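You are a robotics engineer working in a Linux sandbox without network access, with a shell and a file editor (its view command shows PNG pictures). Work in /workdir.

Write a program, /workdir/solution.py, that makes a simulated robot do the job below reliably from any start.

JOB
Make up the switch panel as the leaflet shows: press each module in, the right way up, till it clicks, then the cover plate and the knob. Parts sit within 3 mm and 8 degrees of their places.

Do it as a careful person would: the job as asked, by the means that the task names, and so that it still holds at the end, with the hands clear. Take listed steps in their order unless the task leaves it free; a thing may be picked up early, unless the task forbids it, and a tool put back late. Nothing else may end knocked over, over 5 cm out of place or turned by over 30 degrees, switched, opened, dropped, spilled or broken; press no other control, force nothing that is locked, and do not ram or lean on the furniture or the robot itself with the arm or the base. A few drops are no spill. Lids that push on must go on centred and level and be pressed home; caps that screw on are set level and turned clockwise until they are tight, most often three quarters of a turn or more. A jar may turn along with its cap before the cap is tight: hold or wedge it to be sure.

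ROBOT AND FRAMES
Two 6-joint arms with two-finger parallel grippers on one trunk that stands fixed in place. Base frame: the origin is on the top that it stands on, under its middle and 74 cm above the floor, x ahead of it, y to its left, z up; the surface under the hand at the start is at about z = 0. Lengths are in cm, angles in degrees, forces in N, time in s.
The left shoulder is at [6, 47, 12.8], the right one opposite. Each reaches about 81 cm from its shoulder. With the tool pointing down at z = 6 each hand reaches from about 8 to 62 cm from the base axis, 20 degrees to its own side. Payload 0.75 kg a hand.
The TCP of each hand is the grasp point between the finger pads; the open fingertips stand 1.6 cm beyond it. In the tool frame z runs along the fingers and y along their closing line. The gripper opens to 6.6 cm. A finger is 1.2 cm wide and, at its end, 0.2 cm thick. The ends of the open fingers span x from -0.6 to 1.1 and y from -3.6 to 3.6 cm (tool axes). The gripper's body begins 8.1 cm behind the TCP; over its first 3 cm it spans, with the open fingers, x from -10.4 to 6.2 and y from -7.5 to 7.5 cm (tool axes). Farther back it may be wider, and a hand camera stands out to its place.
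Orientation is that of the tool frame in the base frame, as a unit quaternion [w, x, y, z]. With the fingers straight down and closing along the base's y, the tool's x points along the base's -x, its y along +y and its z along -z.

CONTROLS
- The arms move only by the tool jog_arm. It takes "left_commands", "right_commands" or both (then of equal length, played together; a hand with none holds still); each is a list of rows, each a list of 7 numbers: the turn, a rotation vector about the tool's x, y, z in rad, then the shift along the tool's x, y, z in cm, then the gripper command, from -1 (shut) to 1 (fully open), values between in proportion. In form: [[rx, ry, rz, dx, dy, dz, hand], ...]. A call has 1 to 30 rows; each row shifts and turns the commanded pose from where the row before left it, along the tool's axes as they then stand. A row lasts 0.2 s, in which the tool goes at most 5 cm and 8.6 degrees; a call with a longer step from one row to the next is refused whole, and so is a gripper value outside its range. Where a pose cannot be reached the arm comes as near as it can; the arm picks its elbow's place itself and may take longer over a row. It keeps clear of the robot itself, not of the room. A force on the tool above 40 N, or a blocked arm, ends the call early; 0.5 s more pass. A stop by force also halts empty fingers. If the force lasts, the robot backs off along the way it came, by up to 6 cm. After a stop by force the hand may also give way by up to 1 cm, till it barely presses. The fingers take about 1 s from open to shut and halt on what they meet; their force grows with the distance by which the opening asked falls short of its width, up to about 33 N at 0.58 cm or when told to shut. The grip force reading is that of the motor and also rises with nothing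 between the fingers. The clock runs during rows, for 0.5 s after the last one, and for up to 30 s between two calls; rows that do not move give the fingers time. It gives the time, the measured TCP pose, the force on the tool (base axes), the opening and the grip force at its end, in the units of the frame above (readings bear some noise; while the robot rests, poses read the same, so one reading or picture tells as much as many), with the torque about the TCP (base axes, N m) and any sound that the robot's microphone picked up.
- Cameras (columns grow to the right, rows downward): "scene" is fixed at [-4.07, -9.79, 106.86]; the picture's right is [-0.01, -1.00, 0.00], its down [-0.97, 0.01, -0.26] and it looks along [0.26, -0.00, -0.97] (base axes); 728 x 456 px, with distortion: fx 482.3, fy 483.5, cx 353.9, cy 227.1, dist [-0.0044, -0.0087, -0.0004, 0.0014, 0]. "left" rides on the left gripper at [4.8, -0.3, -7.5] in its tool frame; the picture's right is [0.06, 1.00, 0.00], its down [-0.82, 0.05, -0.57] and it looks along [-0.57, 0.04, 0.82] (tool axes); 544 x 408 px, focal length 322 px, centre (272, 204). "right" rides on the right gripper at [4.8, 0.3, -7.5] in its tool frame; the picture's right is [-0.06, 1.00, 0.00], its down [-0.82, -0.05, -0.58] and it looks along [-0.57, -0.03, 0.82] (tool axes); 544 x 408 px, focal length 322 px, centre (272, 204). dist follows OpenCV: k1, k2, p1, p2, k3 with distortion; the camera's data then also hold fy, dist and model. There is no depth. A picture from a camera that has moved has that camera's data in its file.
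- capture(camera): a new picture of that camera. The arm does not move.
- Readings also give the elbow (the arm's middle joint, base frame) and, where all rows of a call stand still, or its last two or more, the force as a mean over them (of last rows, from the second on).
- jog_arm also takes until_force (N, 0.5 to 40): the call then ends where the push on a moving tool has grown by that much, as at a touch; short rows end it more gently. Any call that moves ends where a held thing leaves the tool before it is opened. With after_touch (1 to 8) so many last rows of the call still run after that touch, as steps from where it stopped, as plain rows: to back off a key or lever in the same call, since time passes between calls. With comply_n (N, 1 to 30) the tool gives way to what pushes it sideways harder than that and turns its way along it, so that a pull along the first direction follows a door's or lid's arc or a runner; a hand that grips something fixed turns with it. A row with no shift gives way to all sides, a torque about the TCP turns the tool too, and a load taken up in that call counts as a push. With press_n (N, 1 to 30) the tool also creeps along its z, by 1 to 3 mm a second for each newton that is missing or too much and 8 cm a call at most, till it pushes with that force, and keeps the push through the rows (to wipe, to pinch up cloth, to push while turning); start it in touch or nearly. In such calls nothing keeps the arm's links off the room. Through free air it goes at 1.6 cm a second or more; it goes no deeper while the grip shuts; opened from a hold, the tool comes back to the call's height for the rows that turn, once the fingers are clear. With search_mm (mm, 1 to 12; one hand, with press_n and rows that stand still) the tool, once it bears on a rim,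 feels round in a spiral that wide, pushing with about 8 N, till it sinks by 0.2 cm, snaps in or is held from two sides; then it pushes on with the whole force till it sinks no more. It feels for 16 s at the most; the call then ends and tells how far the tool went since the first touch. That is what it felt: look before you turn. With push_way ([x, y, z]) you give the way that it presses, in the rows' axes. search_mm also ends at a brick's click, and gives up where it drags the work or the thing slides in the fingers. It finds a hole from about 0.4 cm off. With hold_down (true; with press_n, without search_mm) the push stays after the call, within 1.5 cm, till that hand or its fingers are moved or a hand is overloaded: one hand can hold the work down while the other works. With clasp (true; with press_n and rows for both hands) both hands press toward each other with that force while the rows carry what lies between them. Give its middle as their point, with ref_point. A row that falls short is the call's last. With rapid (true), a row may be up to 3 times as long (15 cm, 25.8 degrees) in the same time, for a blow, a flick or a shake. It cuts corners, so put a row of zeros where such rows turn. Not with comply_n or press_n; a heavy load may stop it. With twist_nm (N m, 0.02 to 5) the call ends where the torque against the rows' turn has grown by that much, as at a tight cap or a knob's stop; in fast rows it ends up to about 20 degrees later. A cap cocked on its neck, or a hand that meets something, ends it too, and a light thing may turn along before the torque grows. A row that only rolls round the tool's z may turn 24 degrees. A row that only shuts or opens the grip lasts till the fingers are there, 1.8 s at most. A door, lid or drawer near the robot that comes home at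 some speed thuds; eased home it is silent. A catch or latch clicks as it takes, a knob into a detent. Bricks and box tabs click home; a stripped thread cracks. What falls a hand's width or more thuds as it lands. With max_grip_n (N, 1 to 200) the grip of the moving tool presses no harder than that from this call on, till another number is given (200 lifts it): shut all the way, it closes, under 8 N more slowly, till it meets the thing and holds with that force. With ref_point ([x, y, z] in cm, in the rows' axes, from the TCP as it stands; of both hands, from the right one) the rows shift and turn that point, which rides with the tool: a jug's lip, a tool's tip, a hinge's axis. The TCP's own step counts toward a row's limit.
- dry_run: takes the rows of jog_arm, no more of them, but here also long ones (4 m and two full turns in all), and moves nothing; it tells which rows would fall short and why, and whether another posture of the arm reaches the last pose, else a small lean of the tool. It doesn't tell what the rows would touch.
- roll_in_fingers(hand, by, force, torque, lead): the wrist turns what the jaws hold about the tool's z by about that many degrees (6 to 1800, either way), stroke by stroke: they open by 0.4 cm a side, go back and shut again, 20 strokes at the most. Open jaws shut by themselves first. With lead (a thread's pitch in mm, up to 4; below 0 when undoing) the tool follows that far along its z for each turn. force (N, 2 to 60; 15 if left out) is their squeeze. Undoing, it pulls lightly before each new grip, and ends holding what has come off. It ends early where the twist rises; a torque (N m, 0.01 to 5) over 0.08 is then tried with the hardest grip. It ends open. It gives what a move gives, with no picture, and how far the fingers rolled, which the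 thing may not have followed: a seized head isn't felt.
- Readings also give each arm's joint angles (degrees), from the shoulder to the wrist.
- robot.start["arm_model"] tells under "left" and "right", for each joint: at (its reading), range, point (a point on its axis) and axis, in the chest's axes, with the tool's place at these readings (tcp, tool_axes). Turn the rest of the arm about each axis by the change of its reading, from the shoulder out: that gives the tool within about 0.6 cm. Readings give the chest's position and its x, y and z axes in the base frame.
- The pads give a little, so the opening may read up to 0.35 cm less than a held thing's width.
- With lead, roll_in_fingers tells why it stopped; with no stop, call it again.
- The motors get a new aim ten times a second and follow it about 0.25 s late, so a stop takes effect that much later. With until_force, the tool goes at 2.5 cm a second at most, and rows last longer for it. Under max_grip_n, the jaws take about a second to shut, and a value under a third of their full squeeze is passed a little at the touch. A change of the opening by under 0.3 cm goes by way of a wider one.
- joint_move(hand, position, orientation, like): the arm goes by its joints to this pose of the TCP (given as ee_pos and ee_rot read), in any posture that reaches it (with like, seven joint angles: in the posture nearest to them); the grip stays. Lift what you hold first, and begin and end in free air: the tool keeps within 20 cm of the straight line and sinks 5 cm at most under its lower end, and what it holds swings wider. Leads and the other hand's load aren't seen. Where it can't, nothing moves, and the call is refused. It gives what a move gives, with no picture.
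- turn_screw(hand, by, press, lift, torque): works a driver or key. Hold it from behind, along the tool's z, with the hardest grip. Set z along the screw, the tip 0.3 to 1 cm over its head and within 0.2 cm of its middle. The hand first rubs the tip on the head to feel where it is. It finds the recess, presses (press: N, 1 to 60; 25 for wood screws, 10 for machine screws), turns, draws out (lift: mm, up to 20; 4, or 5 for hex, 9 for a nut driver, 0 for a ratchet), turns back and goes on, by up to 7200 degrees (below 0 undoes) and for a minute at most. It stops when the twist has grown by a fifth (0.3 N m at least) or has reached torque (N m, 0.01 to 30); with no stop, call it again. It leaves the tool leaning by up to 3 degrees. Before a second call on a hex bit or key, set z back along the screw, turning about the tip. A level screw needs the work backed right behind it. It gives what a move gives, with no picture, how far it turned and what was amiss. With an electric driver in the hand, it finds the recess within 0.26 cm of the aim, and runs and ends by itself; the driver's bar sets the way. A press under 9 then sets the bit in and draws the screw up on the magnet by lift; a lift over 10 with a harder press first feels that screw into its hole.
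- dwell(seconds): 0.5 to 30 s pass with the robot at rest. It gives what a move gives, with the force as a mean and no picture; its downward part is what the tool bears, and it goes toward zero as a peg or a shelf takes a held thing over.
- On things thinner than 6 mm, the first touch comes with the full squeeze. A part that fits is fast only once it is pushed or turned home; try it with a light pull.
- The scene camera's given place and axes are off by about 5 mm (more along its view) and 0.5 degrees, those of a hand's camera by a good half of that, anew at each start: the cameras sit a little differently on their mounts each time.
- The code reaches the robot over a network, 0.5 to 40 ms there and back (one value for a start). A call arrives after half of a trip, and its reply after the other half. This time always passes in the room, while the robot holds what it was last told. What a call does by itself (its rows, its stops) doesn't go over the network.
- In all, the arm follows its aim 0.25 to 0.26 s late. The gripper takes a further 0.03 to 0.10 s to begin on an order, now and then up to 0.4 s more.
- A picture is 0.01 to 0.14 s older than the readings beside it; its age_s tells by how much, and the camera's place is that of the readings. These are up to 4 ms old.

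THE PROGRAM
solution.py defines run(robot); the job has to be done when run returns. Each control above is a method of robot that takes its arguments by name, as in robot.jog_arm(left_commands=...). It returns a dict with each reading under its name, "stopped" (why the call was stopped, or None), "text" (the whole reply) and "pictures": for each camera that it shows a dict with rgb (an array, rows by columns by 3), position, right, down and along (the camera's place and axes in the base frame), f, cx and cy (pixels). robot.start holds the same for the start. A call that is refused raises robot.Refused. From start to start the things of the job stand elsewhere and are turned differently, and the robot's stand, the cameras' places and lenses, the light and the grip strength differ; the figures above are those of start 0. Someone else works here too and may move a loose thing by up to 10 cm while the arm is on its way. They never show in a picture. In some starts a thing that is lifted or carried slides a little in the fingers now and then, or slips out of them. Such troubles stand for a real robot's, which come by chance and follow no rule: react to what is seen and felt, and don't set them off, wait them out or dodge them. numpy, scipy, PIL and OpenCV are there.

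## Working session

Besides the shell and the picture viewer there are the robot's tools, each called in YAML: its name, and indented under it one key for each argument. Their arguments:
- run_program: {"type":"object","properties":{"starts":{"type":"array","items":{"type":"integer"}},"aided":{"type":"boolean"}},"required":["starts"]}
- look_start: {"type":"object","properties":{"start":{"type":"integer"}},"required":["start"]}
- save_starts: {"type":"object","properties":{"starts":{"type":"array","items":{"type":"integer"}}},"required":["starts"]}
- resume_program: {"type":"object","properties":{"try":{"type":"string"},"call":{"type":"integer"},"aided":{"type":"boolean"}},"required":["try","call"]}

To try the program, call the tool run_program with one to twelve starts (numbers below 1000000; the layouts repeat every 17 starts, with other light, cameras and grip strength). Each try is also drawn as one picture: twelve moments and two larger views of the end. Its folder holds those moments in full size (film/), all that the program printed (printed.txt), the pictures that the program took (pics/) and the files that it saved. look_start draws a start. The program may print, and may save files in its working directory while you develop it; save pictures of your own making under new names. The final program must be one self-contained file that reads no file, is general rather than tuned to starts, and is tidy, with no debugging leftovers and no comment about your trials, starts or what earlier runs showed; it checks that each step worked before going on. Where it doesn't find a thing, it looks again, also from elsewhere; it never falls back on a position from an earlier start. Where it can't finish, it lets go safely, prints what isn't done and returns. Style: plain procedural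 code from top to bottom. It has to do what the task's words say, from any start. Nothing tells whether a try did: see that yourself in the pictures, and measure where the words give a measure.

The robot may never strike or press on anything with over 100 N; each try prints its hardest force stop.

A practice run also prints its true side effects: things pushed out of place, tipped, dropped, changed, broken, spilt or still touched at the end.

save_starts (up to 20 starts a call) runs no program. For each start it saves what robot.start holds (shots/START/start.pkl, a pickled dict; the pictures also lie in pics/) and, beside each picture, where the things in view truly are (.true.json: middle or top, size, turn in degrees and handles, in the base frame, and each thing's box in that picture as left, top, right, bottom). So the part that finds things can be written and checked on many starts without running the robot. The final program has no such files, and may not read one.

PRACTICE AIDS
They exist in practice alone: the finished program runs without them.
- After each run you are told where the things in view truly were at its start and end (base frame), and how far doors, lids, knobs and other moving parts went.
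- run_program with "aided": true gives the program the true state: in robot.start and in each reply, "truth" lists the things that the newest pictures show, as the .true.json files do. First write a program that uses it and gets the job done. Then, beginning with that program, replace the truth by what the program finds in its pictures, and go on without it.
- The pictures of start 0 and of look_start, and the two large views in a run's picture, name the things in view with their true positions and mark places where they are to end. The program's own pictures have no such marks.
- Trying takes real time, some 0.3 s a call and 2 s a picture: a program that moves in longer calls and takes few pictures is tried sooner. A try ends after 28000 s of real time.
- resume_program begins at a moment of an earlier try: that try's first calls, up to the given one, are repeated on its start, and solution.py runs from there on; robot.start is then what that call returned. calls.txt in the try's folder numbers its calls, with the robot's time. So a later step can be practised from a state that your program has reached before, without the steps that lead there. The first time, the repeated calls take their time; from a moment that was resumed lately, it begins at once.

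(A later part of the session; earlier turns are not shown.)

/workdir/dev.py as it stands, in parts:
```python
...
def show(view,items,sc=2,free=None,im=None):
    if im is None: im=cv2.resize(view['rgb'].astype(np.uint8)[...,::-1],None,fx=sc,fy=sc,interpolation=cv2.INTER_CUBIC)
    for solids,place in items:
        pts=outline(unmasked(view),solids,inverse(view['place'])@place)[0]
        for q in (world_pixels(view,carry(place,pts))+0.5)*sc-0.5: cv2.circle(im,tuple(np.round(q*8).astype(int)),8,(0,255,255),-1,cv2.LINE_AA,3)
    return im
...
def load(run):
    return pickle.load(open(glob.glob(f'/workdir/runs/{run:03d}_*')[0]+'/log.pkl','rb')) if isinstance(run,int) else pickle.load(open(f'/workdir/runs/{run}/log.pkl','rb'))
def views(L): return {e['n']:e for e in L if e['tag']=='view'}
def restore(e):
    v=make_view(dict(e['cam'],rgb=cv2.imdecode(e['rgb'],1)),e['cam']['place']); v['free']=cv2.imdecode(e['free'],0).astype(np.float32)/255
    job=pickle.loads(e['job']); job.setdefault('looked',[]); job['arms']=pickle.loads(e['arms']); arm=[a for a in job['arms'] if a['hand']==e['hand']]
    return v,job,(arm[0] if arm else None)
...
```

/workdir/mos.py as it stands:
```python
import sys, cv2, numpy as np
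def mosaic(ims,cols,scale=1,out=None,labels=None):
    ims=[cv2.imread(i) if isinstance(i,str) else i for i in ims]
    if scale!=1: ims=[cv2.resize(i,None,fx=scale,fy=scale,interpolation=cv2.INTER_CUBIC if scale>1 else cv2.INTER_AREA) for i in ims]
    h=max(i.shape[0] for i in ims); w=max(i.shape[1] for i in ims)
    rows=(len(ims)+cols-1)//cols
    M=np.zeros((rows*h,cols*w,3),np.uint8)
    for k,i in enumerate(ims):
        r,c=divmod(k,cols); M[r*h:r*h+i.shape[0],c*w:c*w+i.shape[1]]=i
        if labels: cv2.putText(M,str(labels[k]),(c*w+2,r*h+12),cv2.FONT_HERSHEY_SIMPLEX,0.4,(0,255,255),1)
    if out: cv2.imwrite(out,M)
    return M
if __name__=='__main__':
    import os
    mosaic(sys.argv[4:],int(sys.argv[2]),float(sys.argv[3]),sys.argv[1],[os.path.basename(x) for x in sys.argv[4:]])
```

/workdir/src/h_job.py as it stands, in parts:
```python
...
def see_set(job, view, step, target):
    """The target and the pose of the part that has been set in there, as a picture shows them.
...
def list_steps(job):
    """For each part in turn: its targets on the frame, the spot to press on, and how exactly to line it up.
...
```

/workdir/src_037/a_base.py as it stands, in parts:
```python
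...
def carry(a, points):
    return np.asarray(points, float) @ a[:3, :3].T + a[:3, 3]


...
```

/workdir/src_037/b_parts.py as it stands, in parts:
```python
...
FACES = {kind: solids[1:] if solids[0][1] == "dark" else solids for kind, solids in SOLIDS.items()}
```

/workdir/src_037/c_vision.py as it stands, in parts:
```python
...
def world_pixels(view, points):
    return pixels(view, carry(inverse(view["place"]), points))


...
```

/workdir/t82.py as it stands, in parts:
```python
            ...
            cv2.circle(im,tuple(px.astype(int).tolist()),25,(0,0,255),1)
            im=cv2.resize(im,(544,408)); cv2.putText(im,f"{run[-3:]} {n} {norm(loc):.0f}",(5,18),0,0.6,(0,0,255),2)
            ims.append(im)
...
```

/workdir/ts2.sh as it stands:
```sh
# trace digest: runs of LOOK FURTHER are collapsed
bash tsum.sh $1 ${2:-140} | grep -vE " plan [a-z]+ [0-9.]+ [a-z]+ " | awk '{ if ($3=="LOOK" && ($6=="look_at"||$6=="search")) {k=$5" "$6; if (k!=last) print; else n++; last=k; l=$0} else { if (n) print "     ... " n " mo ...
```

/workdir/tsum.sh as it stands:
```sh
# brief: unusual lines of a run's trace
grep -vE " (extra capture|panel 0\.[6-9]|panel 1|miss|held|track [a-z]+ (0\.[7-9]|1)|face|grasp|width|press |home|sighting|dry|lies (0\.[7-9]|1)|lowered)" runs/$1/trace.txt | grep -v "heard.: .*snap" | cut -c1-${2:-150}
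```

run_program:
  starts: [228,202,300,301,302,303,304,305,306,307,308,309]
  aided: false

```text
start 228: the program ran to its end; ended at 1016 s after 616 calls; force stops 0; side effects: none; picture: runs/038_start228/film.png
truly, at the start (base frame, cm): plain rocker module middle [12.9, 0.8, 1.7], turned 22.0 degrees; plain rocker module middle [4.6, -27.6, 1.7], turned -43.0 degrees; plain rocker module middle [28.6, 25.1, 1.7], turned 47.0 degrees; plain rocker module middle [48.0, 16.9, 1.7], turned -79.0 degrees; red-lit rocker module middle [14.8, -28.0, 1.8], turned -41.0 degrees; blank module middle [28.9, 14.2, 1.5], turned -127.0 degrees; fan regulator module middle [38.4, 5.9, 2.1], turned 176.0 degrees; black charger module middle [35.4, 18.4, 1.5], turned 69.0 degrees; amber lamp module middle [21.3, -33.3, 1.7], turned 157.0 degrees; red-lit rocker module middle [18.3, 14.2, 1.8], turned -171.0 degrees; socket module middle [30.5, 8.0, 1.5], turned -94.0 degrees; red-lit rocker module middle [22.1, -52.3, 1.8], turned -85.0 degrees; socket module middle [37.7, 25.5, 1.5], turned 98.0 degrees; grey regulator knob middle [20.8, 24.8, 0.8], turned 110.0 degrees; white cover plate middle [34.8, -36.8, 2.0], turned -96.0 degrees; leaflet middle [58.2, -14.8, 13.3], turned -92.0 degrees
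truly, at the end (base frame, cm): plain rocker module middle [31.2, -4.4, 4.8], turned -90.0 degrees; plain rocker module middle [31.2, -2.1, 4.8], turned -90.0 degrees; plain rocker module middle [31.2, -8.9, 4.8], turned -90.0 degrees; plain rocker module middle [31.2, -6.6, 4.8], turned -90.0 degrees; red-lit rocker module middle [31.2, -11.1, 4.8], turned -90.0 degrees; blank module middle [31.2, -13.4, 4.5], turned -90.0 degrees; fan regulator module middle [31.1, -16.8, 5.1], turned -90.0 degrees; black charger module middle [23.9, -2.1, 4.5], turned -90.0 degrees; amber lamp module middle [23.9, -4.4, 4.7], turned 90.0 degrees; red-lit rocker module middle [23.9, -6.6, 4.8], turned -90.0 degrees; socket module middle [23.8, -10.0, 4.5], turned -90.0 degrees; red-lit rocker module middle [23.9, -13.4, 4.8], turned -90.0 degrees; socket module middle [23.8, -16.8, 4.5], turned -90.0 degrees; grey regulator knob middle [31.1, -16.8, 6.9], turned -157.0 degrees; white cover plate middle [27.5, -10.0, 5.6], turned 90.0 degrees; beech plate rest middle [34.8, -36.8, 0.8], turned -96.0 degrees
wall 1139 cpu 43 sim 1016 calls 616

start 202: the program ran to its end; ended at 1273 s after 867 calls; force stops 0; side effects: none; picture: runs/038_start202/film.png
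truly, at the start (base frame, cm): plain rocker module middle [12.2, 21.7, 1.7], turned -60.0 degrees; plain rocker module middle [9.8, -20.3, 1.7], turned -20.0 degrees; plain rocker module middle [27.7, 43.3, 1.7], turned 76.0 degrees; plain rocker module middle [28.3, 35.8, 1.7], turned -106.0 degrees; red-lit rocker module middle [23.7, -10.5, 1.8], turned -38.0 degrees; blank module middle [23.8, 29.6, 1.5], turned -66.0 degrees; fan regulator module middle [40.5, 23.3, 2.1], turned -27.0 degrees; black charger module middle [31.6, 31.0, 1.5], turned -89.0 degrees; amber lamp module middle [20.7, -19.9, 1.7], turned 159.0 degrees; red-lit rocker module middle [24.8, 24.1, 1.8], turned 59.0 degrees; socket module middle [32.9, 23.6, 1.5], turned -128.0 degrees; red-lit rocker module middle [18.6, -38.4, 1.8], turned 119.0 degrees; socket module middle [47.1, 32.9, 1.5], turned 130.0 degrees; grey regulator knob middle [9.6, 35.8, 0.8], turned 5.0 degrees; white cover plate middle [35.8, -27.6, 2.0], turned -87.0 degrees; beech plate rest middle [35.8, -27.6, 0.8], turned -87.0 degrees
truly, at the end (base frame, cm): plain rocker module middle [31.2, 12.9, 4.7], turned -90.0 degrees; plain rocker module middle [31.2, 8.4, 4.8], turned -90.0 degrees; plain rocker module middle [31.2, 6.1, 4.7], turned -90.0 degrees; plain rocker module middle [31.2, 10.6, 4.8], turned -90.0 degrees; red-lit rocker module middle [23.9, 8.4, 4.8], turned -90.0 degrees; blank module middle [31.2, 1.6, 4.5], turned -90.0 degrees; fan regulator module middle [31.1, -1.7, 5.1], turned -90.0 degrees; black charger module middle [23.9, 12.9, 4.5], turned -90.0 degrees; amber lamp module middle [23.9, 10.7, 4.8], turned -90.0 degrees; red-lit rocker module middle [31.2, 3.9, 4.8], turned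 -90.0 degrees; socket module middle [23.8, 5.0, 4.5], turned -90.0 degrees; red-lit rocker module middle [23.9, 1.6, 4.8], turned -90.0 degrees; socket module middle [23.9, -1.8, 4.5], turned -90.0 degrees; grey regulator knob middle [31.1, -1.7, 6.9], turned 153.0 degrees; white cover plate middle [27.5, 5.0, 5.6], turned -90.0 degrees; beech plate rest middle [35.8, -27.6, 0.8], turned -87.0 degrees
wall 1421 cpu 68 sim 1273 calls 867

start 300: the program ran to its end; ended at 896 s after 541 calls; force stops 0; side effects: none; picture: runs/038_start300/film.png
truly, at the start (base frame, cm): plain rocker module middle [12.9, 21.2, 1.7], turned -103.0 degrees; plain rocker module middle [23.1, -13.7, 1.7], turned 125.0 degrees; plain rocker module middle [35.2, 40.4, 1.7], turned -174.0 degrees; plain rocker module middle [47.1, 31.2, 1.7], turned 112.0 degrees; red-lit rocker module middle [7.9, -4.7, 1.8], turned 11.0 degrees; blank module middle [24.9, 33.0, 1.5], turned -60.0 degrees; fan regulator module middle [41.7, 23.8, 2.1], turned -78.0 degrees; black charger module middle [20.7, 22.8, 1.5], turned -73.0 degrees; amber lamp module middle [9.5, -26.2, 1.7], turned -94.0 degrees; red-lit rocker module middle [11.7, 27.4, 1.8], turned 66.0 degrees; socket module middle [33.7, 20.3, 1.5], turned -168.0 degrees; red-lit rocker module middle [23.7, -34.6, 1.8], turned 37.0 degrees; socket module middle [45.8, 40.6, 1.5], turned -79.0 degrees; grey regulator knob middle [23.1, 39.4, 0.8], turned 154.0 degrees; white cover plate middle [36.6, -18.8, 2.0], turned -93.0 degrees; beech plate rest middle [36.6, -18.8, 0.8], turned -93.0 degrees
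truly, at the end (base frame, cm): plain rocker module middle [31.2, 12.9, 4.7], turned -90.0 degrees; plain rocker module middle [31.2, 6.1, 4.8], turned -90.0 degrees; plain rocker module middle [31.2, 10.6, 4.7], turned -90.0 degrees; plain rocker module middle [31.2, 8.4, 4.7], turned -90.0 degrees; red-lit rocker module middle [23.9, 8.4, 4.8], turned -90.0 degrees; blank module middle [31.2, 1.6, 4.5], turned -90.0 degrees; fan regulator module middle [31.1, -1.7, 5.1], turned -90.0 degrees; black charger module middle [23.9, 12.9, 4.6], turned -90.0 degrees; amber lamp module middle [23.9, 10.6, 4.8], turned -90.0 degrees; red-lit rocker module middle [31.2, 3.9, 4.8], turned -90.0 degrees; socket module middle [23.9, -1.7, 4.5], turned -90.0 degrees; red-lit rocker module middle [23.9, 1.6, 4.8], turned -90.0 degrees; socket module middle [23.8, 5.0, 4.5], turned -90.0 degrees; grey regulator knob middle [31.1, -1.7, 6.9], turned 97.0 degrees; white cover plate middle [27.5, 5.0, 5.6], turned -90.0 degrees; beech plate rest middle [36.6, -18.8, 0.8], turned -93.0 degrees
wall 1005 cpu 43 sim 896 calls 541

start 301: the program ran to its end; ended at 954 s after 691 calls; force stops 0; side effects: none; picture: runs/038_start301/film.png
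truly, at the start (base frame, cm): plain rocker module middle [19.5, 23.7, 1.7], turned -26.0 degrees; plain rocker module middle [6.5, -15.4, 1.7], turned -51.0 degrees; plain rocker module middle [20.4, 39.9, 1.7], turned -81.0 degrees; plain rocker module middle [32.6, 27.6, 1.7], turned -113.0 degrees; red-lit rocker module middle [3.2, -8.9, 1.8], turned -48.0 degrees; blank module middle [3.8, 30.3, 1.5], turned -13.0 degrees; fan regulator module middle [32.7, 8.9, 2.1], turned -18.0 degrees; black charger module middle [21.6, 31.7, 1.5], turned -81.0 degrees; amber lamp module middle [7.9, -31.5, 1.7], turned 10.0 degrees; red-lit rocker module middle [11.9, 23.9, 1.8], turned 64.0 degrees; socket module middle [32.8, 18.5, 1.5], turned -124.0 degrees; red-lit rocker module middle [-3.6, -33.7, 1.8], turned 54.0 degrees; socket module middle [28.2, 33.4, 1.5], turned -178.0 degrees; grey regulator knob middle [29.6, 39.9, 0.8], turned -26.0 degrees; white cover plate middle [25.1, -21.4, 2.0], turned -71.0 degrees; beech plate rest middle [25.1, -21.4, 0.8], turned -71.0 degrees
truly, at the end (base frame, cm): plain rocker module middle [21.2, 12.9, 4.7], turned -90.0 degrees; plain rocker module middle [21.2, 8.4, 4.8], turned -90.0 degrees; plain rocker module middle [21.2, 6.1, 4.8], turned -90.0 degrees; plain rocker module middle [21.2, 10.6, 4.7], turned -90.0 degrees; red-lit rocker module middle [13.8, 8.4, 4.8], turned -90.0 degrees; blank module middle [21.2, 1.6, 4.5], turned -90.0 degrees; fan regulator module middle [21.1, -1.7, 5.1], turned -90.0 degrees; black charger module middle [13.9, 12.9, 4.5], turned -90.0 degrees; amber lamp module middle [13.8, 10.6, 4.7], turned -90.0 degrees; red-lit rocker module middle [21.2, 3.9, 4.8], turned -90.0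 degrees; socket module middle [13.8, -1.7, 4.5], turned -90.0 degrees; red-lit rocker module middle [13.9, 1.6, 4.8], turned -90.0 degrees; socket module middle [13.8, 5.0, 4.5], turned -91.0 degrees; grey regulator knob middle [21.2, -1.7, 6.9], turned 59.0 degrees; white cover plate middle [17.5, 5.0, 5.6], turned -90.0 degrees; beech plate rest middle [25.1, -21.4, 0.8], turned -71.0 degrees
wall 1153 cpu 46 sim 954 calls 691

start 302: the program ran to its end; ended at 957 s after 571 calls; force stops 0; side effects: none; picture: runs/038_start302/film.png
truly, at the start (base frame, cm): plain rocker module middle [5.0, 10.7, 1.7], turned 73.0 degrees; plain rocker module middle [5.2, -13.5, 1.7], turned 63.0 degrees; plain rocker module middle [23.9, 32.3, 1.7], turned 52.0 degrees; plain rocker module middle [36.0, 25.1, 1.7], turned -121.0 degrees; red-lit rocker module middle [22.8, -23.4, 1.8], turned 64.0 degrees; blank module middle [14.9, 26.7, 1.5], turned -159.0 degrees; fan regulator module middle [35.9, 11.0, 2.1], turned -87.0 degrees; black charger module middle [23.8, 24.9, 1.5], turned 31.0 degrees; amber lamp module middle [0.7, -29.4, 1.7], turned 92.0 degrees; red-lit rocker module middle [13.4, 16.6, 1.8], turned 54.0 degrees; socket module middle [21.7, 15.6, 1.5], turned 166.0 degrees; red-lit rocker module middle [21.8, -33.8, 1.8], turned -56.0 degrees; socket module middle [41.4, 34.3, 1.5], turned 121.0 degrees; grey regulator knob middle [-0.2, 27.6, 0.8], turned -167.0 degrees; white cover plate middle [38.8, -32.2, 2.0], turned -88.0 degrees; beech plate rest middle [38.8, -32.2, 0.8], turned -88.0 degrees
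truly, at the end (base frame, cm): plain rocker module middle [26.2, -3.9, 4.8], turned -90.0 degrees; plain rocker module middle [26.2, 0.6, 4.7], turned -90.0 degrees; plain rocker module middle [26.2, 2.9, 4.8], turned -90.0 degrees; plain rocker module middle [26.2, -1.6, 4.7], turned -90.0 degrees; red-lit rocker module middle [18.8, -8.4, 4.8], turned -90.0 degrees; blank module middle [26.2, -8.4, 4.5], turned -90.0 degrees; fan regulator module middle [26.1, -11.8, 5.1], turned -90.0 degrees; black charger module middle [18.9, 2.9, 4.5], turned -90.0 degrees; amber lamp module middle [18.9, 0.6, 4.7], turned 90.0 degrees; red-lit rocker module middle [18.9, -1.6, 4.9], turned -90.0 degrees; socket module middle [18.8, -5.0, 4.5], turned -90.0 degrees; red-lit rocker module middle [26.2, -6.1, 4.8], turned -90.0 degrees; socket module middle [18.8, -11.8, 4.5], turned -90.0 degrees; grey regulator knob middle [26.1, -11.8, 6.9], turned -78.0 degrees; white cover plate middle [22.5, -5.0, 5.6], turned 90.0 degrees; beech plate rest middle [38.8, -32.2, 0.8], turned -88.0 degrees
wall 1085 cpu 45 sim 957 calls 571

start 303: the program ran to its end; ended at 894 s after 555 calls; force stops 0; side effects: none; picture: runs/038_start303/film.png
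truly, at the start (base frame, cm): plain rocker module middle [0.8, 14.1, 1.7], turned 57.0 degrees; plain rocker module middle [26.0, -12.0, 1.7], turned -11.0 degrees; plain rocker module middle [31.7, 40.6, 1.7], turned 96.0 degrees; plain rocker module middle [50.8, 25.5, 1.7], turned -83.0 degrees; red-lit rocker module middle [12.1, -3.0, 1.8], turned -83.0 degrees; blank module middle [7.4, 21.7, 1.5], turned 110.0 degrees; fan regulator module middle [46.8, 16.6, 2.1], turned -93.0 degrees; black charger module middle [29.4, 32.2, 1.5], turned -66.0 degrees; amber lamp module middle [12.6, -14.6, 1.7], turned 118.0 degrees; red-lit rocker module middle [20.4, 26.1, 1.8], turned -177.0 degrees; socket module middle [30.7, 22.8, 1.5], turned -105.0 degrees; red-lit rocker module middle [22.2, -30.3, 1.8], turned -123.0 degrees; socket module middle [46.8, 37.4, 1.5], turned 51.0 degrees; grey regulator knob middle [19.7, 34.7, 0.8], turned 167.0 degrees; white cover plate middle [38.3, -20.2, 2.0], turned -95.0 degrees; beech plate rest middle [38.3, -20.2, 0.8], turned -95.0 degrees
truly, at the end (base frame, cm): plain rocker module middle [31.2, 10.6, 4.7], turned -90.0 degrees; plain rocker module middle [31.2, 6.1, 4.8], turned -90.0 degrees; plain rocker module middle [31.2, 12.9, 4.7], turned -90.0 degrees; plain rocker module middle [31.2, 8.4, 4.7], turned -90.0 degrees; red-lit rocker module middle [23.9, 8.4, 4.8], turned -90.0 degrees; blank module middle [31.2, 1.6, 4.6], turned 90.0 degrees; fan regulator module middle [31.1, -1.8, 5.1], turned -90.0 degrees; black charger module middle [23.9, 12.9, 4.5], turned -90.0 degrees; amber lamp module middle [23.9, 10.6, 4.7], turned 90.0 degrees; red-lit rocker module middle [31.2, 3.8, 4.9], turned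 -90.0 degrees; socket module middle [23.9, 5.0, 4.5], turned -90.0 degrees; red-lit rocker module middle [23.9, 1.6, 4.8], turned -90.0 degrees; socket module middle [23.9, -1.8, 4.5], turned -90.0 degrees; grey regulator knob middle [31.1, -1.7, 6.9], turned 137.0 degrees; white cover plate middle [27.5, 5.0, 5.6], turned -90.0 degrees; beech plate rest middle [38.3, -20.2, 0.8], turned -95.0 degrees
wall 1019 cpu 38 sim 894 calls 555

start 304: the program ran to its end; ended at 985 s after 748 calls; force stops 0; side effects: none; picture: runs/038_start304/film.png
truly, at the start (base frame, cm): plain rocker module middle [12.2, 21.7, 1.7], turned -60.0 degrees; plain rocker module middle [9.8, -20.3, 1.7], turned -20.0 degrees; plain rocker module middle [27.7, 43.3, 1.7], turned 76.0 degrees; plain rocker module middle [28.3, 35.8, 1.7], turned -106.0 degrees; red-lit rocker module middle [23.7, -10.5, 1.8], turned -38.0 degrees; blank module middle [23.8, 29.6, 1.5], turned -66.0 degrees; fan regulator module middle [40.5, 23.3, 2.1], turned -27.0 degrees; black charger module middle [31.6, 31.0, 1.5], turned -89.0 degrees; amber lamp module middle [20.7, -19.9, 1.7], turned 159.0 degrees; red-lit rocker module middle [24.8, 24.1, 1.8], turned 59.0 degrees; socket module middle [32.9, 23.6, 1.5], turned -128.0 degrees; red-lit rocker module middle [18.6, -38.4, 1.8], turned 119.0 degrees; socket module middle [47.1, 32.9, 1.5], turned 130.0 degrees; grey regulator knob middle [9.6, 35.8, 0.8], turned 5.0 degrees; white cover plate middle [35.8, -27.6, 2.0], turned -87.0 degrees; beech plate rest middle [35.8, -27.6, 0.8], turned -87.0 degrees
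truly, at the end (base frame, cm): plain rocker module middle [31.1, 10.6, 4.7], turned -90.0 degrees; plain rocker module middle [31.2, 6.1, 4.8], turned -90.0 degrees; plain rocker module middle [31.2, 8.4, 4.8], turned -90.0 degrees; plain rocker module middle [31.2, 12.9, 4.7], turned -90.0 degrees; red-lit rocker module middle [23.9, 8.4, 4.8], turned -90.0 degrees; blank module middle [31.2, 1.6, 4.5], turned -90.0 degrees; fan regulator module middle [31.1, -1.8, 5.1], turned -90.0 degrees; black charger module middle [23.8, 12.9, 4.6], turned -90.0 degrees; amber lamp module middle [23.9, 10.6, 4.7], turned 90.0 degrees; red-lit rocker module middle [31.2, 3.9, 4.9], turned -90.0 degrees; socket module middle [23.9, 5.0, 4.5], turned -90.0 degrees; red-lit rocker module middle [23.9, 1.6, 4.8], turned -90.0 degrees; socket module middle [23.8, -1.7, 4.5], turned -90.0 degrees; grey regulator knob middle [31.1, -1.7, 6.9], turned 153.0 degrees; white cover plate middle [27.5, 5.0, 5.6], turned -90.0 degrees; beech plate rest middle [35.8, -27.5, 0.8], turned -87.0 degrees
wall 1149 cpu 46 sim 985 calls 748

start 305: the program ran to its end; ended at 983 s after 820 calls; force stops 0; side effects: none; picture: runs/038_start305/film.png
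truly, at the start (base frame, cm): plain rocker module middle [6.2, 9.2, 1.7], turned 44.0 degrees; plain rocker module middle [16.7, 22.5, 1.7], turned -57.0 degrees; plain rocker module middle [41.4, 10.1, 1.7], turned -120.0 degrees; red-lit rocker module middle [8.0, -18.5, 1.8], turned 23.0 degrees; blank module middle [23.0, 31.3, 1.5], turned 62.0 degrees; fan regulator module middle [42.6, -6.2, 2.1], turned -76.0 degrees; black charger module middle [42.7, 20.6, 1.5], turned 14.0 degrees; amber lamp module middle [5.4, -33.3, 1.7], turned 67.0 degrees; red-lit rocker module middle [27.3, 21.3, 1.8], turned 16.0 degrees; socket module middle [26.8, 12.1, 1.5], turned 8.0 degrees; red-lit rocker module middle [20.6, -45.4, 1.8], turned 63.0 degrees; socket module middle [33.9, 32.5, 1.5], turned 78.0 degrees; grey regulator knob middle [11.7, 34.3, 0.8], turned 39.0 degrees; white cover plate middle [37.9, -33.9, 2.0], turned -101.0 degrees; leaflet middle [62.3, -2.8, 13.3], turned -90.0 degrees; beech plate rest middle [37.9, -33.9, 0.8], turned -101.0 degrees
truly, at the end (base frame, cm): plain rocker module middle [31.2, -3.9, 4.7], turned -90.0 degrees; plain rocker module middle [31.2, -1.6, 4.7], turned -90.0 degrees; plain rocker module middle [31.2, 2.9, 4.7], turned -90.0 degrees; plain rocker module middle [31.2, 0.6, 4.7], turned -90.0 degrees; red-lit rocker module middle [31.2, -6.1, 4.8], turned -90.0 degrees; blank module middle [31.1, -8.3, 4.6], turned 90.0 degrees; fan regulator module middle [31.2, -11.7, 5.1], turned -90.0 degrees; black charger module middle [23.9, 2.9, 4.6], turned -90.0 degrees; amber lamp module middle [23.9, 0.7, 4.8], turned -90.0 degrees; red-lit rocker module middle [23.9, -1.6, 4.8], turned -90.0 degrees; socket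 module middle [23.9, -11.7, 4.5], turned -90.0 degrees; red-lit rocker module middle [23.9, -8.4, 4.8], turned -90.0 degrees; socket module middle [23.9, -5.0, 4.5], turned -90.0 degrees; grey regulator knob middle [31.2, -11.7, 6.9], turned -162.0 degrees; white cover plate middle [27.5, -5.0, 5.6], turned -90.0 degrees; beech plate rest middle [37.9, -33.9, 0.8], turned -101.0 degrees
wall 1208 cpu 47 sim 983 calls 820

start 306: the program ran to its end; ended at 1158 s after 722 calls; force stops 0; side effects: none; picture: runs/038_start306/film.png
truly, at the start (base frame, cm): plain rocker module middle [12.8, 6.0, 1.7], turned -96.0 degrees; plain rocker module middle [5.5, -19.1, 1.7], turned -83.0 degrees; plain rocker module middle [24.2, 26.2, 1.7], turned -166.0 degrees; plain rocker module middle [30.8, 24.4, 1.7], turned 125.0 degrees; red-lit rocker module middle [15.8, -27.8, 1.8], turned -141.0 degrees; blank module middle [0.8, 13.6, 1.5], turned 61.0 degrees; fan regulator module middle [41.1, 9.9, 2.1], turned 144.0 degrees; black charger module middle [37.9, 19.7, 1.5], turned -89.0 degrees; amber lamp module middle [9.8, -35.3, 1.7], turned -10.0 degrees; red-lit rocker module middle [21.4, 14.8, 1.8], turned 73.0 degrees; socket module middle [30.5, 13.8, 1.5], turned -171.0 degrees; red-lit rocker module middle [25.0, -41.9, 1.8], turned -85.0 degrees; socket module middle [37.9, 27.9, 1.5], turned 76.0 degrees; grey regulator knob middle [7.8, 22.0, 0.8], turned -98.0 degrees; white cover plate middle [36.8, -27.3, 2.0], turned -92.0 degrees; beech plate rest middle [36.8, -27.3, 0.8], turned -92.0 degrees
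truly, at the end (base frame, cm): plain rocker module middle [31.2, 0.6, 4.7], turned -90.0 degrees; plain rocker module middle [31.2, -1.6, 4.8], turned -90.0 degrees; plain rocker module middle [31.2, 2.9, 4.7], turned -90.0 degrees; plain rocker module middle [31.2, -3.9, 4.7], turned -90.0 degrees; red-lit rocker module middle [23.9, -1.6, 4.8], turned -90.0 degrees; blank module middle [31.2, -8.4, 4.5], turned 90.0 degrees; fan regulator module middle [31.1, -11.8, 5.1], turned -90.0 degrees; black charger module middle [23.9, 2.9, 4.5], turned -90.0 degrees; amber lamp module middle [23.9, 0.6, 4.7], turned -90.0 degrees; red-lit rocker module middle [23.9, -8.4, 4.8], turned -90.0 degrees; socket module middle [23.9, -11.7, 4.5], turned -90.0 degrees; red-lit rocker module middle [31.2, -6.1, 4.8], turned -90.0 degrees; socket module middle [23.9, -5.0, 4.5], turned -90.0 degrees; grey regulator knob middle [31.1, -11.8, 6.9], turned -70.0 degrees; white cover plate middle [27.5, -5.0, 5.6], turned -90.0 degrees; beech plate rest middle [36.8, -27.3, 0.8], turned -92.0 degrees
wall 1294 cpu 49 sim 1158 calls 722

start 307: the program ran to its end; ended at 1019 s after 795 calls; force stops 0; side effects: none; picture: runs/038_start307/film.png
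truly, at the start (base frame, cm): plain rocker module middle [23.6, 8.8, 1.7], turned -90.0 degrees; plain rocker module middle [16.1, -32.9, 1.7], turned -180.0 degrees; plain rocker module middle [36.9, 31.0, 1.7], turned -165.0 degrees; plain rocker module middle [43.6, 20.3, 1.7], turned -51.0 degrees; red-lit rocker module middle [9.7, -20.4, 1.8], turned 165.0 degrees; blank module middle [23.3, 22.6, 1.5], turned 127.0 degrees; fan regulator module middle [45.0, 1.0, 2.1], turned 88.0 degrees; black charger module middle [33.4, 23.2, 1.5], turned -29.0 degrees; amber lamp module middle [10.5, -32.6, 1.7], turned 9.0 degrees; red-lit rocker module middle [10.1, 9.3, 1.8], turned -94.0 degrees; socket module middle [30.3, 12.9, 1.5], turned -73.0 degrees; red-lit rocker module middle [38.8, -50.3, 1.8], turned 134.0 degrees; socket module middle [44.1, 13.0, 1.5], turned 119.0 degrees; grey regulator knob middle [20.6, 34.3, 0.8], turned 5.0 degrees; white cover plate middle [38.7, -27.8, 2.0], turned -83.0 degrees; leaflet middle [60.5, -3.1, 13.3], turned -86.0 degrees
truly, at the end (base frame, cm): plain rocker module middle [31.2, 2.9, 4.7], turned -90.0 degrees; plain rocker module middle [31.2, -3.9, 4.8], turned -90.0 degrees; plain rocker module middle [31.2, 0.6, 4.7], turned -90.0 degrees; plain rocker module middle [31.2, -1.6, 4.7], turned -90.0 degrees; red-lit rocker module middle [31.2, -6.1, 4.8], turned -90.0 degrees; blank module middle [31.1, -8.4, 4.6], turned 90.0 degrees; fan regulator module middle [31.1, -11.8, 5.1], turned -90.0 degrees; black charger module middle [23.9, 2.9, 4.5], turned -90.0 degrees; amber lamp module middle [23.9, 0.6, 4.7], turned -90.0 degrees; red-lit rocker module middle [23.9, -8.4, 4.8], turned -90.0 degrees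; socket module middle [23.8, -5.0, 4.5], turned -90.0 degrees; red-lit rocker module middle [23.9, -1.6, 4.8], turned -90.0 degrees; socket module middle [23.9, -11.7, 4.5], turned -90.0 degrees; grey regulator knob middle [31.1, -11.8, 6.9], turned -5.0 degrees; white cover plate middle [27.5, -5.0, 5.6], turned 90.0 degrees; beech plate rest middle [38.7, -27.8, 0.8], turned -83.0 degrees
wall 1237 cpu 50 sim 1019 calls 795

start 308: the program ran to its end; ended at 1019 s after 602 calls; force stops 0; side effects: none; picture: runs/038_start308/film.png
truly, at the start (base frame, cm): plain rocker module middle [29.6, 11.6, 1.7], turned 100.0 degrees; plain rocker module middle [18.3, -29.1, 1.7], turned -2.0 degrees; plain rocker module middle [43.0, 30.2, 1.7], turned -61.0 degrees; plain rocker module middle [47.2, 22.5, 1.7], turned 64.0 degrees; red-lit rocker module middle [15.6, -18.9, 1.8], turned 93.0 degrees; blank module middle [28.8, 29.2, 1.5], turned 110.0 degrees; fan regulator module middle [39.3, 19.7, 2.1], turned -145.0 degrees; black charger module middle [20.7, 21.0, 1.5], turned -106.0 degrees; amber lamp module middle [7.0, -31.3, 1.7], turned -104.0 degrees; red-lit rocker module middle [8.9, 12.7, 1.8], turned -169.0 degrees; socket module middle [38.8, 11.6, 1.5], turned -101.0 degrees; red-lit rocker module middle [22.6, -41.3, 1.8], turned -69.0 degrees; socket module middle [56.6, 22.8, 1.5], turned 129.0 degrees; grey regulator knob middle [29.1, 21.2, 0.8], turned 100.0 degrees; white cover plate middle [36.2, -33.1, 2.0], turned -100.0 degrees; leaflet middle [59.2, -12.4, 13.3], turned -96.0 degrees
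truly, at the end (base frame, cm): plain rocker module middle [31.2, 0.6, 4.8], turned -90.0 degrees; plain rocker module middle [31.2, -1.6, 4.8], turned -90.0 degrees; plain rocker module middle [31.2, 2.9, 4.7], turned -90.0 degrees; plain rocker module middle [31.2, -3.9, 4.8], turned -90.0 degrees; red-lit rocker module middle [31.2, -6.1, 4.8], turned -90.0 degrees; blank module middle [31.2, -8.4, 4.5], turned 90.0 degrees; fan regulator module middle [31.2, -11.7, 5.1], turned -90.0 degrees; black charger module middle [23.9, 2.9, 4.5], turned -90.0 degrees; amber lamp module middle [23.9, 0.6, 4.7], turned -90.0 degrees; red-lit rocker module middle [23.8, -1.6, 4.8], turned -90.0 degrees; socket module middle [23.9, -5.0, 4.5], turned -90.0 degrees; red-lit rocker module middle [23.9, -8.4, 4.8], turned -90.0 degrees; socket module middle [23.9, -11.7, 4.5], turned -90.0 degrees; grey regulator knob middle [31.2, -11.7, 6.9], turned 102.0 degrees; white cover plate middle [27.5, -5.0, 5.6], turned -90.0 degrees; beech plate rest middle [36.2, -33.1, 0.8], turned -100.0 degrees
wall 1169 cpu 48 sim 1019 calls 602

start 309: the program ran to its end; ended at 849 s after 523 calls; force stops 0; side effects: none; picture: runs/038_start309/film.png
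truly, at the start (base frame, cm): plain rocker module middle [11.7, 18.4, 1.7], turned 100.0 degrees; plain rocker module middle [14.6, -16.4, 1.7], turned 141.0 degrees; plain rocker module middle [32.0, 43.6, 1.7], turned -99.0 degrees; plain rocker module middle [40.0, 30.2, 1.7], turned -90.0 degrees; red-lit rocker module middle [12.6, -4.6, 1.8], turned 33.0 degrees; blank module middle [24.0, 37.0, 1.5], turned 117.0 degrees; fan regulator module middle [43.7, 22.0, 2.1], turned -87.0 degrees; black charger module middle [29.9, 30.4, 1.5], turned -96.0 degrees; amber lamp module middle [16.5, -24.9, 1.7], turned -40.0 degrees; red-lit rocker module middle [17.2, 25.0, 1.8], turned -159.0 degrees; socket module middle [36.5, 23.1, 1.5], turned -87.0 degrees; red-lit rocker module middle [15.5, -31.8, 1.8], turned 44.0 degrees; socket module middle [41.1, 39.6, 1.5], turned -136.0 degrees; grey regulator knob middle [17.6, 32.3, 0.8], turned -48.0 degrees; white cover plate middle [35.1, -25.9, 2.0], turned -100.0 degrees; beech plate rest middle [35.1, -25.9, 0.8], turned -100.0 degrees
truly, at the end (base frame, cm): plain rocker module middle [31.2, 8.4, 4.7], turned -90.0 degrees; plain rocker module middle [31.2, 6.1, 4.8], turned -90.0 degrees; plain rocker module middle [31.2, 12.9, 4.8], turned -90.0 degrees; plain rocker module middle [31.2, 10.6, 4.7], turned -90.0 degrees; red-lit rocker module middle [23.9, 8.4, 4.8], turned -90.0 degrees; blank module middle [31.2, 1.6, 4.5], turned 90.0 degrees; fan regulator module middle [31.1, -1.7, 5.1], turned -90.0 degrees; black charger module middle [23.9, 12.9, 4.5], turned -90.0 degrees; amber lamp module middle [23.9, 10.6, 4.8], turned -90.0 degrees; red-lit rocker module middle [31.2, 3.9, 4.8], turned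 -90.0 degrees; socket module middle [23.8, 5.0, 4.5], turned -91.0 degrees; red-lit rocker module middle [23.9, 1.6, 4.8], turned -90.0 degrees; socket module middle [23.9, -1.8, 4.5], turned -90.0 degrees; grey regulator knob middle [31.1, -1.7, 6.9], turned 8.0 degrees; white cover plate middle [27.5, 5.0, 5.6], turned -90.0 degrees; beech plate rest middle [35.1, -25.9, 0.8], turned -100.0 degrees
wall 985 cpu 39 sim 848 calls 523
```

```bash
cd /workdir; for s in 228 202 300 301 302 303 304 305 306 307 308 309; do echo "== $s"; bash ts2.sh 038_start$s 130 | grep -vE "STEP|frame|errors|cover 0|parts \[" | awk '{ if ($3=="LOOK" && $6=="unseen") {n++} else { if (n) print "   ... " n " unseen looks"; n=0; print} }' | head -24; done
```

```text
== 228
  75  155.2 track plain 0.68 [-0.24 -0.14  0.04  0.02 -0.04  0.04]
 603  998.2 lies 0.48 [ 0.43 -1.52  0.   -0.04 -0.01  0.34]
 605 1000.1 lies 0.47 [ 2.61 -1.94 -0.   -0.13 -0.16  0.98]
 607 1002.5 lies 0.67 [ 0.01  0.16 -0.    0.04 -0.05  0.12]
== 202
  78  154.6 track plain 0.06 [-1.83  1.11 -0.99 -0.46 -0.55  0.2 ]
 173  307.9 LOOK FURTHER plain survey 0
 175  313.8 LOOK FURTHER plain look_at [ 24.27 -10.81   1.7 ]
     ... 2 more, last  179  320.9 LOOK FURTHER plain look_at [25.39 23.94  1.68]
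 441  731.1 LOOK FURTHER red survey 0
 443  736.0 LOOK FURTHER red look_at [ 21.14 -38.1    0.8 ]
 536  745.2 track red 0.65 [ 0.07 -0.23 -0.21  0.06  0.02 -0.04]
 579  813.8 LOOK FURTHER socket survey 0
 581  819.3 LOOK FURTHER socket look_at [ 39.32 -47.47   0.82]
 583  822.1 LOOK FURTHER socket survey 45
 586  827.5 LOOK FURTHER socket look_at [ 30.22 -56.9    0.81]
 589  834.7 LOOK FURTHER socket survey -45
   ... 16 unseen looks
 698 1028.9 LOOK FURTHER knob survey 0
 700 1034.8 LOOK FURTHER knob look_at [ 37.08 -48.09   1.69]
 702 1037.0 LOOK FURTHER knob survey 45
 708 1048.9 track knob 0.00 [ 3.14 -4.38 -5.45  1.75  1.01  0.47]
 708 1048.9 LOOK FURTHER knob survey -45
   ... 25 unseen looks
 858 1257.6 lies 0.61 [1.2  0.2  0.   0.02 0.11 0.92]
 866 1268.0 lies 0.62 [-0.97  0.95  0.    0.04  0.07  0.46]
== 300
 394  662.4 track red 0.66 [-0.04  0.02  0.01  0.   -0.    0.04]
 396  664.6 track red 0.68 [-0.09  0.1  -0.1  -0.03  0.01 -0.04]
== 301
 547  713.9 track red 0.69 [-0.04 -0.09 -0.08  0.05  0.03  0.08]
 653  892.1 rubbed [ 0.    0.2  -0.31]
 681  937.4 lies 0.62 [-1.4  -0.13  0.   -0.02  0.05  0.31]
 689  947.5 lies 0.64 [-2.19 -1.04  0.   -0.06  0.07  0.36]
== 302
 107  212.6 track plain 0.66 [-0.01 -0.02  0.15  0.   -0.    0.03]
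 157  299.9 SLID 0.64 0.74 [-0.17  1.54  0.2   0.01 -0.   -0.01]
 338  576.5 track red 0.69 [ 0.02 -0.   -0.12  0.   -0.    0.06]
 562  942.9 lies 0.58 [-1.43 -0.59 -0.    0.    0.01  0.36]
 570  953.0 lies 0.56 [-2.16 -1.41 -0.   -0.02  0.07  0.38]
== 303
 490  791.9 SLID 0.36 0.80 [ 0.05  0.   -0.22 -1.12  0.    0.87]
 510  826.0 rubbed [0.3  1.14 0.24]
 520  843.8 rubbed [ 0.01  0.7  -0.4 ]
== 304
 283  476.3 track charger 0.00 [-1.96 -0.86  4.54  0.26 -0.44  0.16]
 283  476.3 LOOK FURTHER charger survey 0
 327  553.3 SLID 0.40 0.94 [ -0.02 -15.93  -0.11  -0.02   0.01   0.22]
 518  723.8 track red 0.55 [-0.02  0.02 -0.04 -0.03 -0.03  0.09]
 603  871.9 SLID 0.29 0.76 [ 0.07 -0.26 -0.34 -1.09  0.    0.65]
 621  902.8 rubbed [ 0.25  1.17 -0.07]
 631  920.7 rubbed [ 0.19  0.3  -0.35]
 739  969.2 lies 0.64 [-0.66  1.08  0.    0.02  0.04  0.51]
 747  979.6 lies 0.65 [-1.46  0.85  0.    0.04  0.07  0.45]
== 305
 811  968.9 lies 0.63 [ 0.25  0.73  0.    0.03 -0.04  0.17]
 819  979.1 lies 0.68 [-0.01  0.84  0.    0.   -0.04  0.04]
== 306
 537  866.9 extra jog_arm {'heard': 'pop'}
 709 1139.3 panel 0.59 [ 0.    0.3  -0.17 -0.06 -0.09  0.05]
== 307
 234  394.0 SLID 0.44 0.97 [ 0.03 -4.16 -0.27  0.   -0.01  0.08]
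 366  546.5 LOOK FURTHER amber survey 0
 368  549.6 LOOK FURTHER amber look_at [ 38.73 -50.31   1.69]
     ... 2 more, last  373  559.6 LOOK FURTHER amber look_at [ 10.06 -32.74   1.59]
 786 1004.2 lies 0.69 [ 0.66  0.99 -0.    0.05  0.03  0.13]
== 308
  43  106.7 track plain 0.00 [ 1.2  -2.22  0.87  0.62  0.26  0.17]
 540  914.4 SLID 0.36 0.78 [-0.1  -0.37 -0.15 -1.19 -0.    0.53]
 542  917.6 SLID 0.69 0.92 [ 0.01  0.04 -0.02  1.29 -0.    0.01]
 601 1014.8 lies 0.69 [ 0.25 -1.64 -0.   -0.07 -0.03  0.26]
== 309
```

View /workdir/runs/038_start306/film.png

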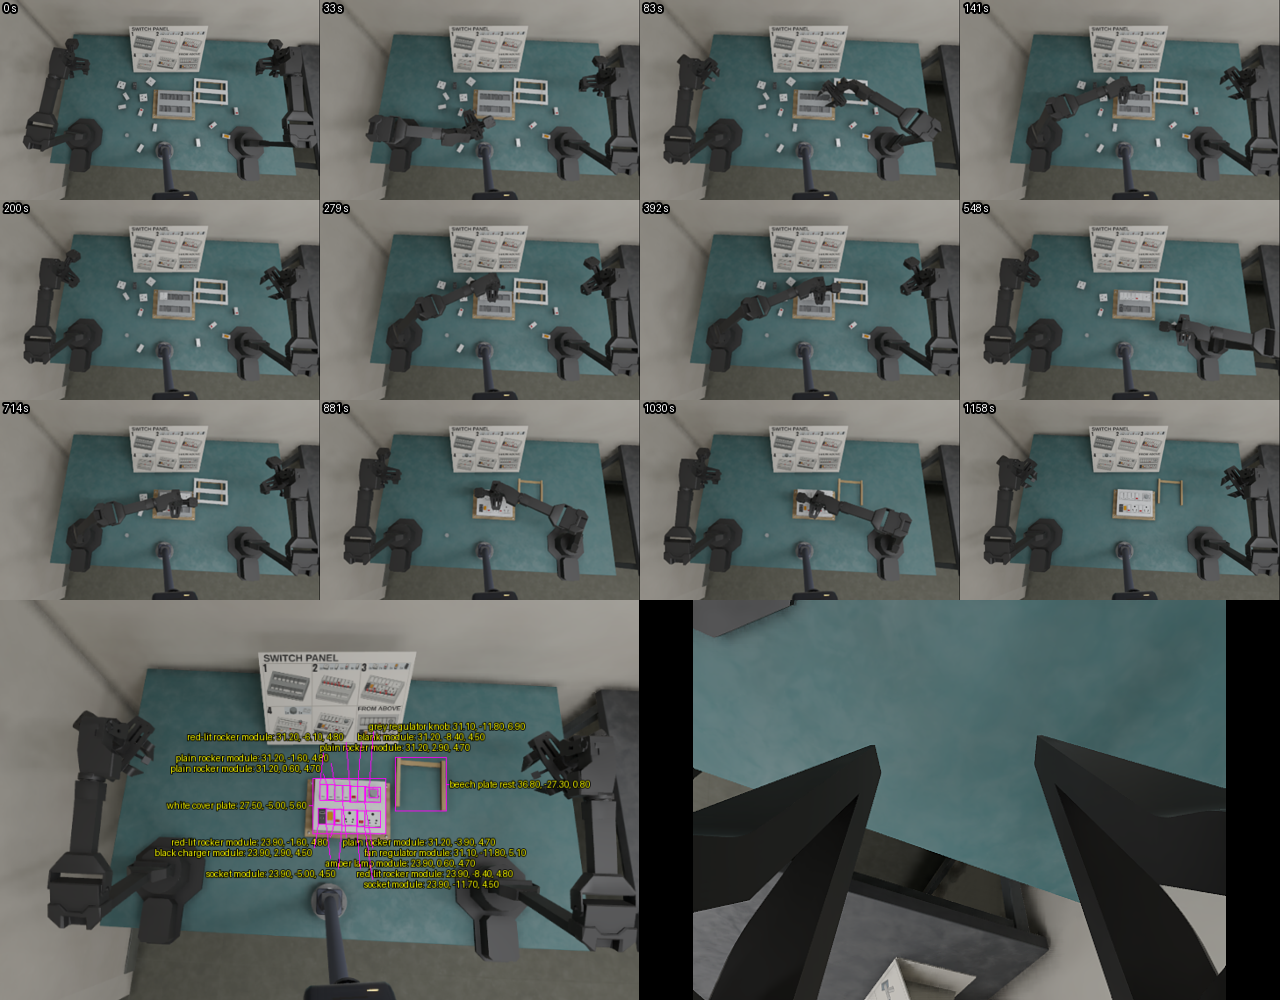

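```bash
cd /workdir && awk '$1>=520' runs/038_start306/trace.txt | grep -E "extra|STEP" ; cat > t84.py <<'EOF'
exec(open("dev.py").read())
ims=[]
for run,ns in (("038_start228",(603,605,607,615)),("038_start302",(562,570)),("038_start202",(858,866)),("038_start304",(739,747)),("038_start301",(681,689))):
    L=load(run); V=views(L)
    for n in ns:
        if n not in V: continue
        v,job,arm=restore(V[n]); step=list_steps(job)[-1]
        g,p=see_set(job,v,step,step["targets"][0])
        im=show(v,[(FACES["knob"],p if p is not None else g)],4)
        c=(world_pixels(v,carry(g,[(0,0,1)]))[0]*4).astype(int); im=np.pad(im,((200,200),(200,200),(0,0)))[c[1]:c[1]+400,c[0]:c[0]+400].copy()
        cv2.putText(im,f"{run[-3:]} {n}",(5,18),0,0.6,(0,0,255),2); ims.append(im)
mosaic(ims,4,1.0,'v/a.png')
EOF
python3 t84.py | grep lies
```

```text
 520  838.5 STEP cover
 537  866.9 extra jog_arm {'heard': 'pop'}
 545  879.1 extra jog_arm {'heard': 'snap'}
 645 1031.6 extra jog_arm {'heard': 'snap'}
 674 1075.7 STEP knob
 717 1149.9 extra jog_arm {'heard': 'snap'}
lies 0.46 [ 0.31  0.7   0.    0.04 -0.01  0.27]
lies 0.43 [-0.91 -0.49  0.    0.02  0.03  0.13]
lies 0.64 [-0.24 -0.68  0.   -0.    0.05  0.1 ]
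lies 0.66 [-0.41 -0.61  0.    0.    0.04  0.01]
lies 0.58 [ 1.43  0.58 -0.   -0.   -0.01  0.36]
lies 0.56 [ 2.22  1.4  -0.    0.02 -0.07  0.38]
lies 0.62 [-0.22 -0.83 -0.    0.08 -0.08  0.92]
lies 0.65 [ 1.19  0.79 -0.    0.05 -0.08  0.53]
lies 0.64 [ 1.58  0.69 -0.    0.03 -0.06  0.6 ]
lies 0.67 [ 1.62  1.12 -0.    0.05 -0.08  0.52]
lies 0.62 [ 1.4   0.13  0.    0.02 -0.05  0.31]
lies 0.64 [ 2.19  1.04  0.    0.06 -0.07  0.36]
```

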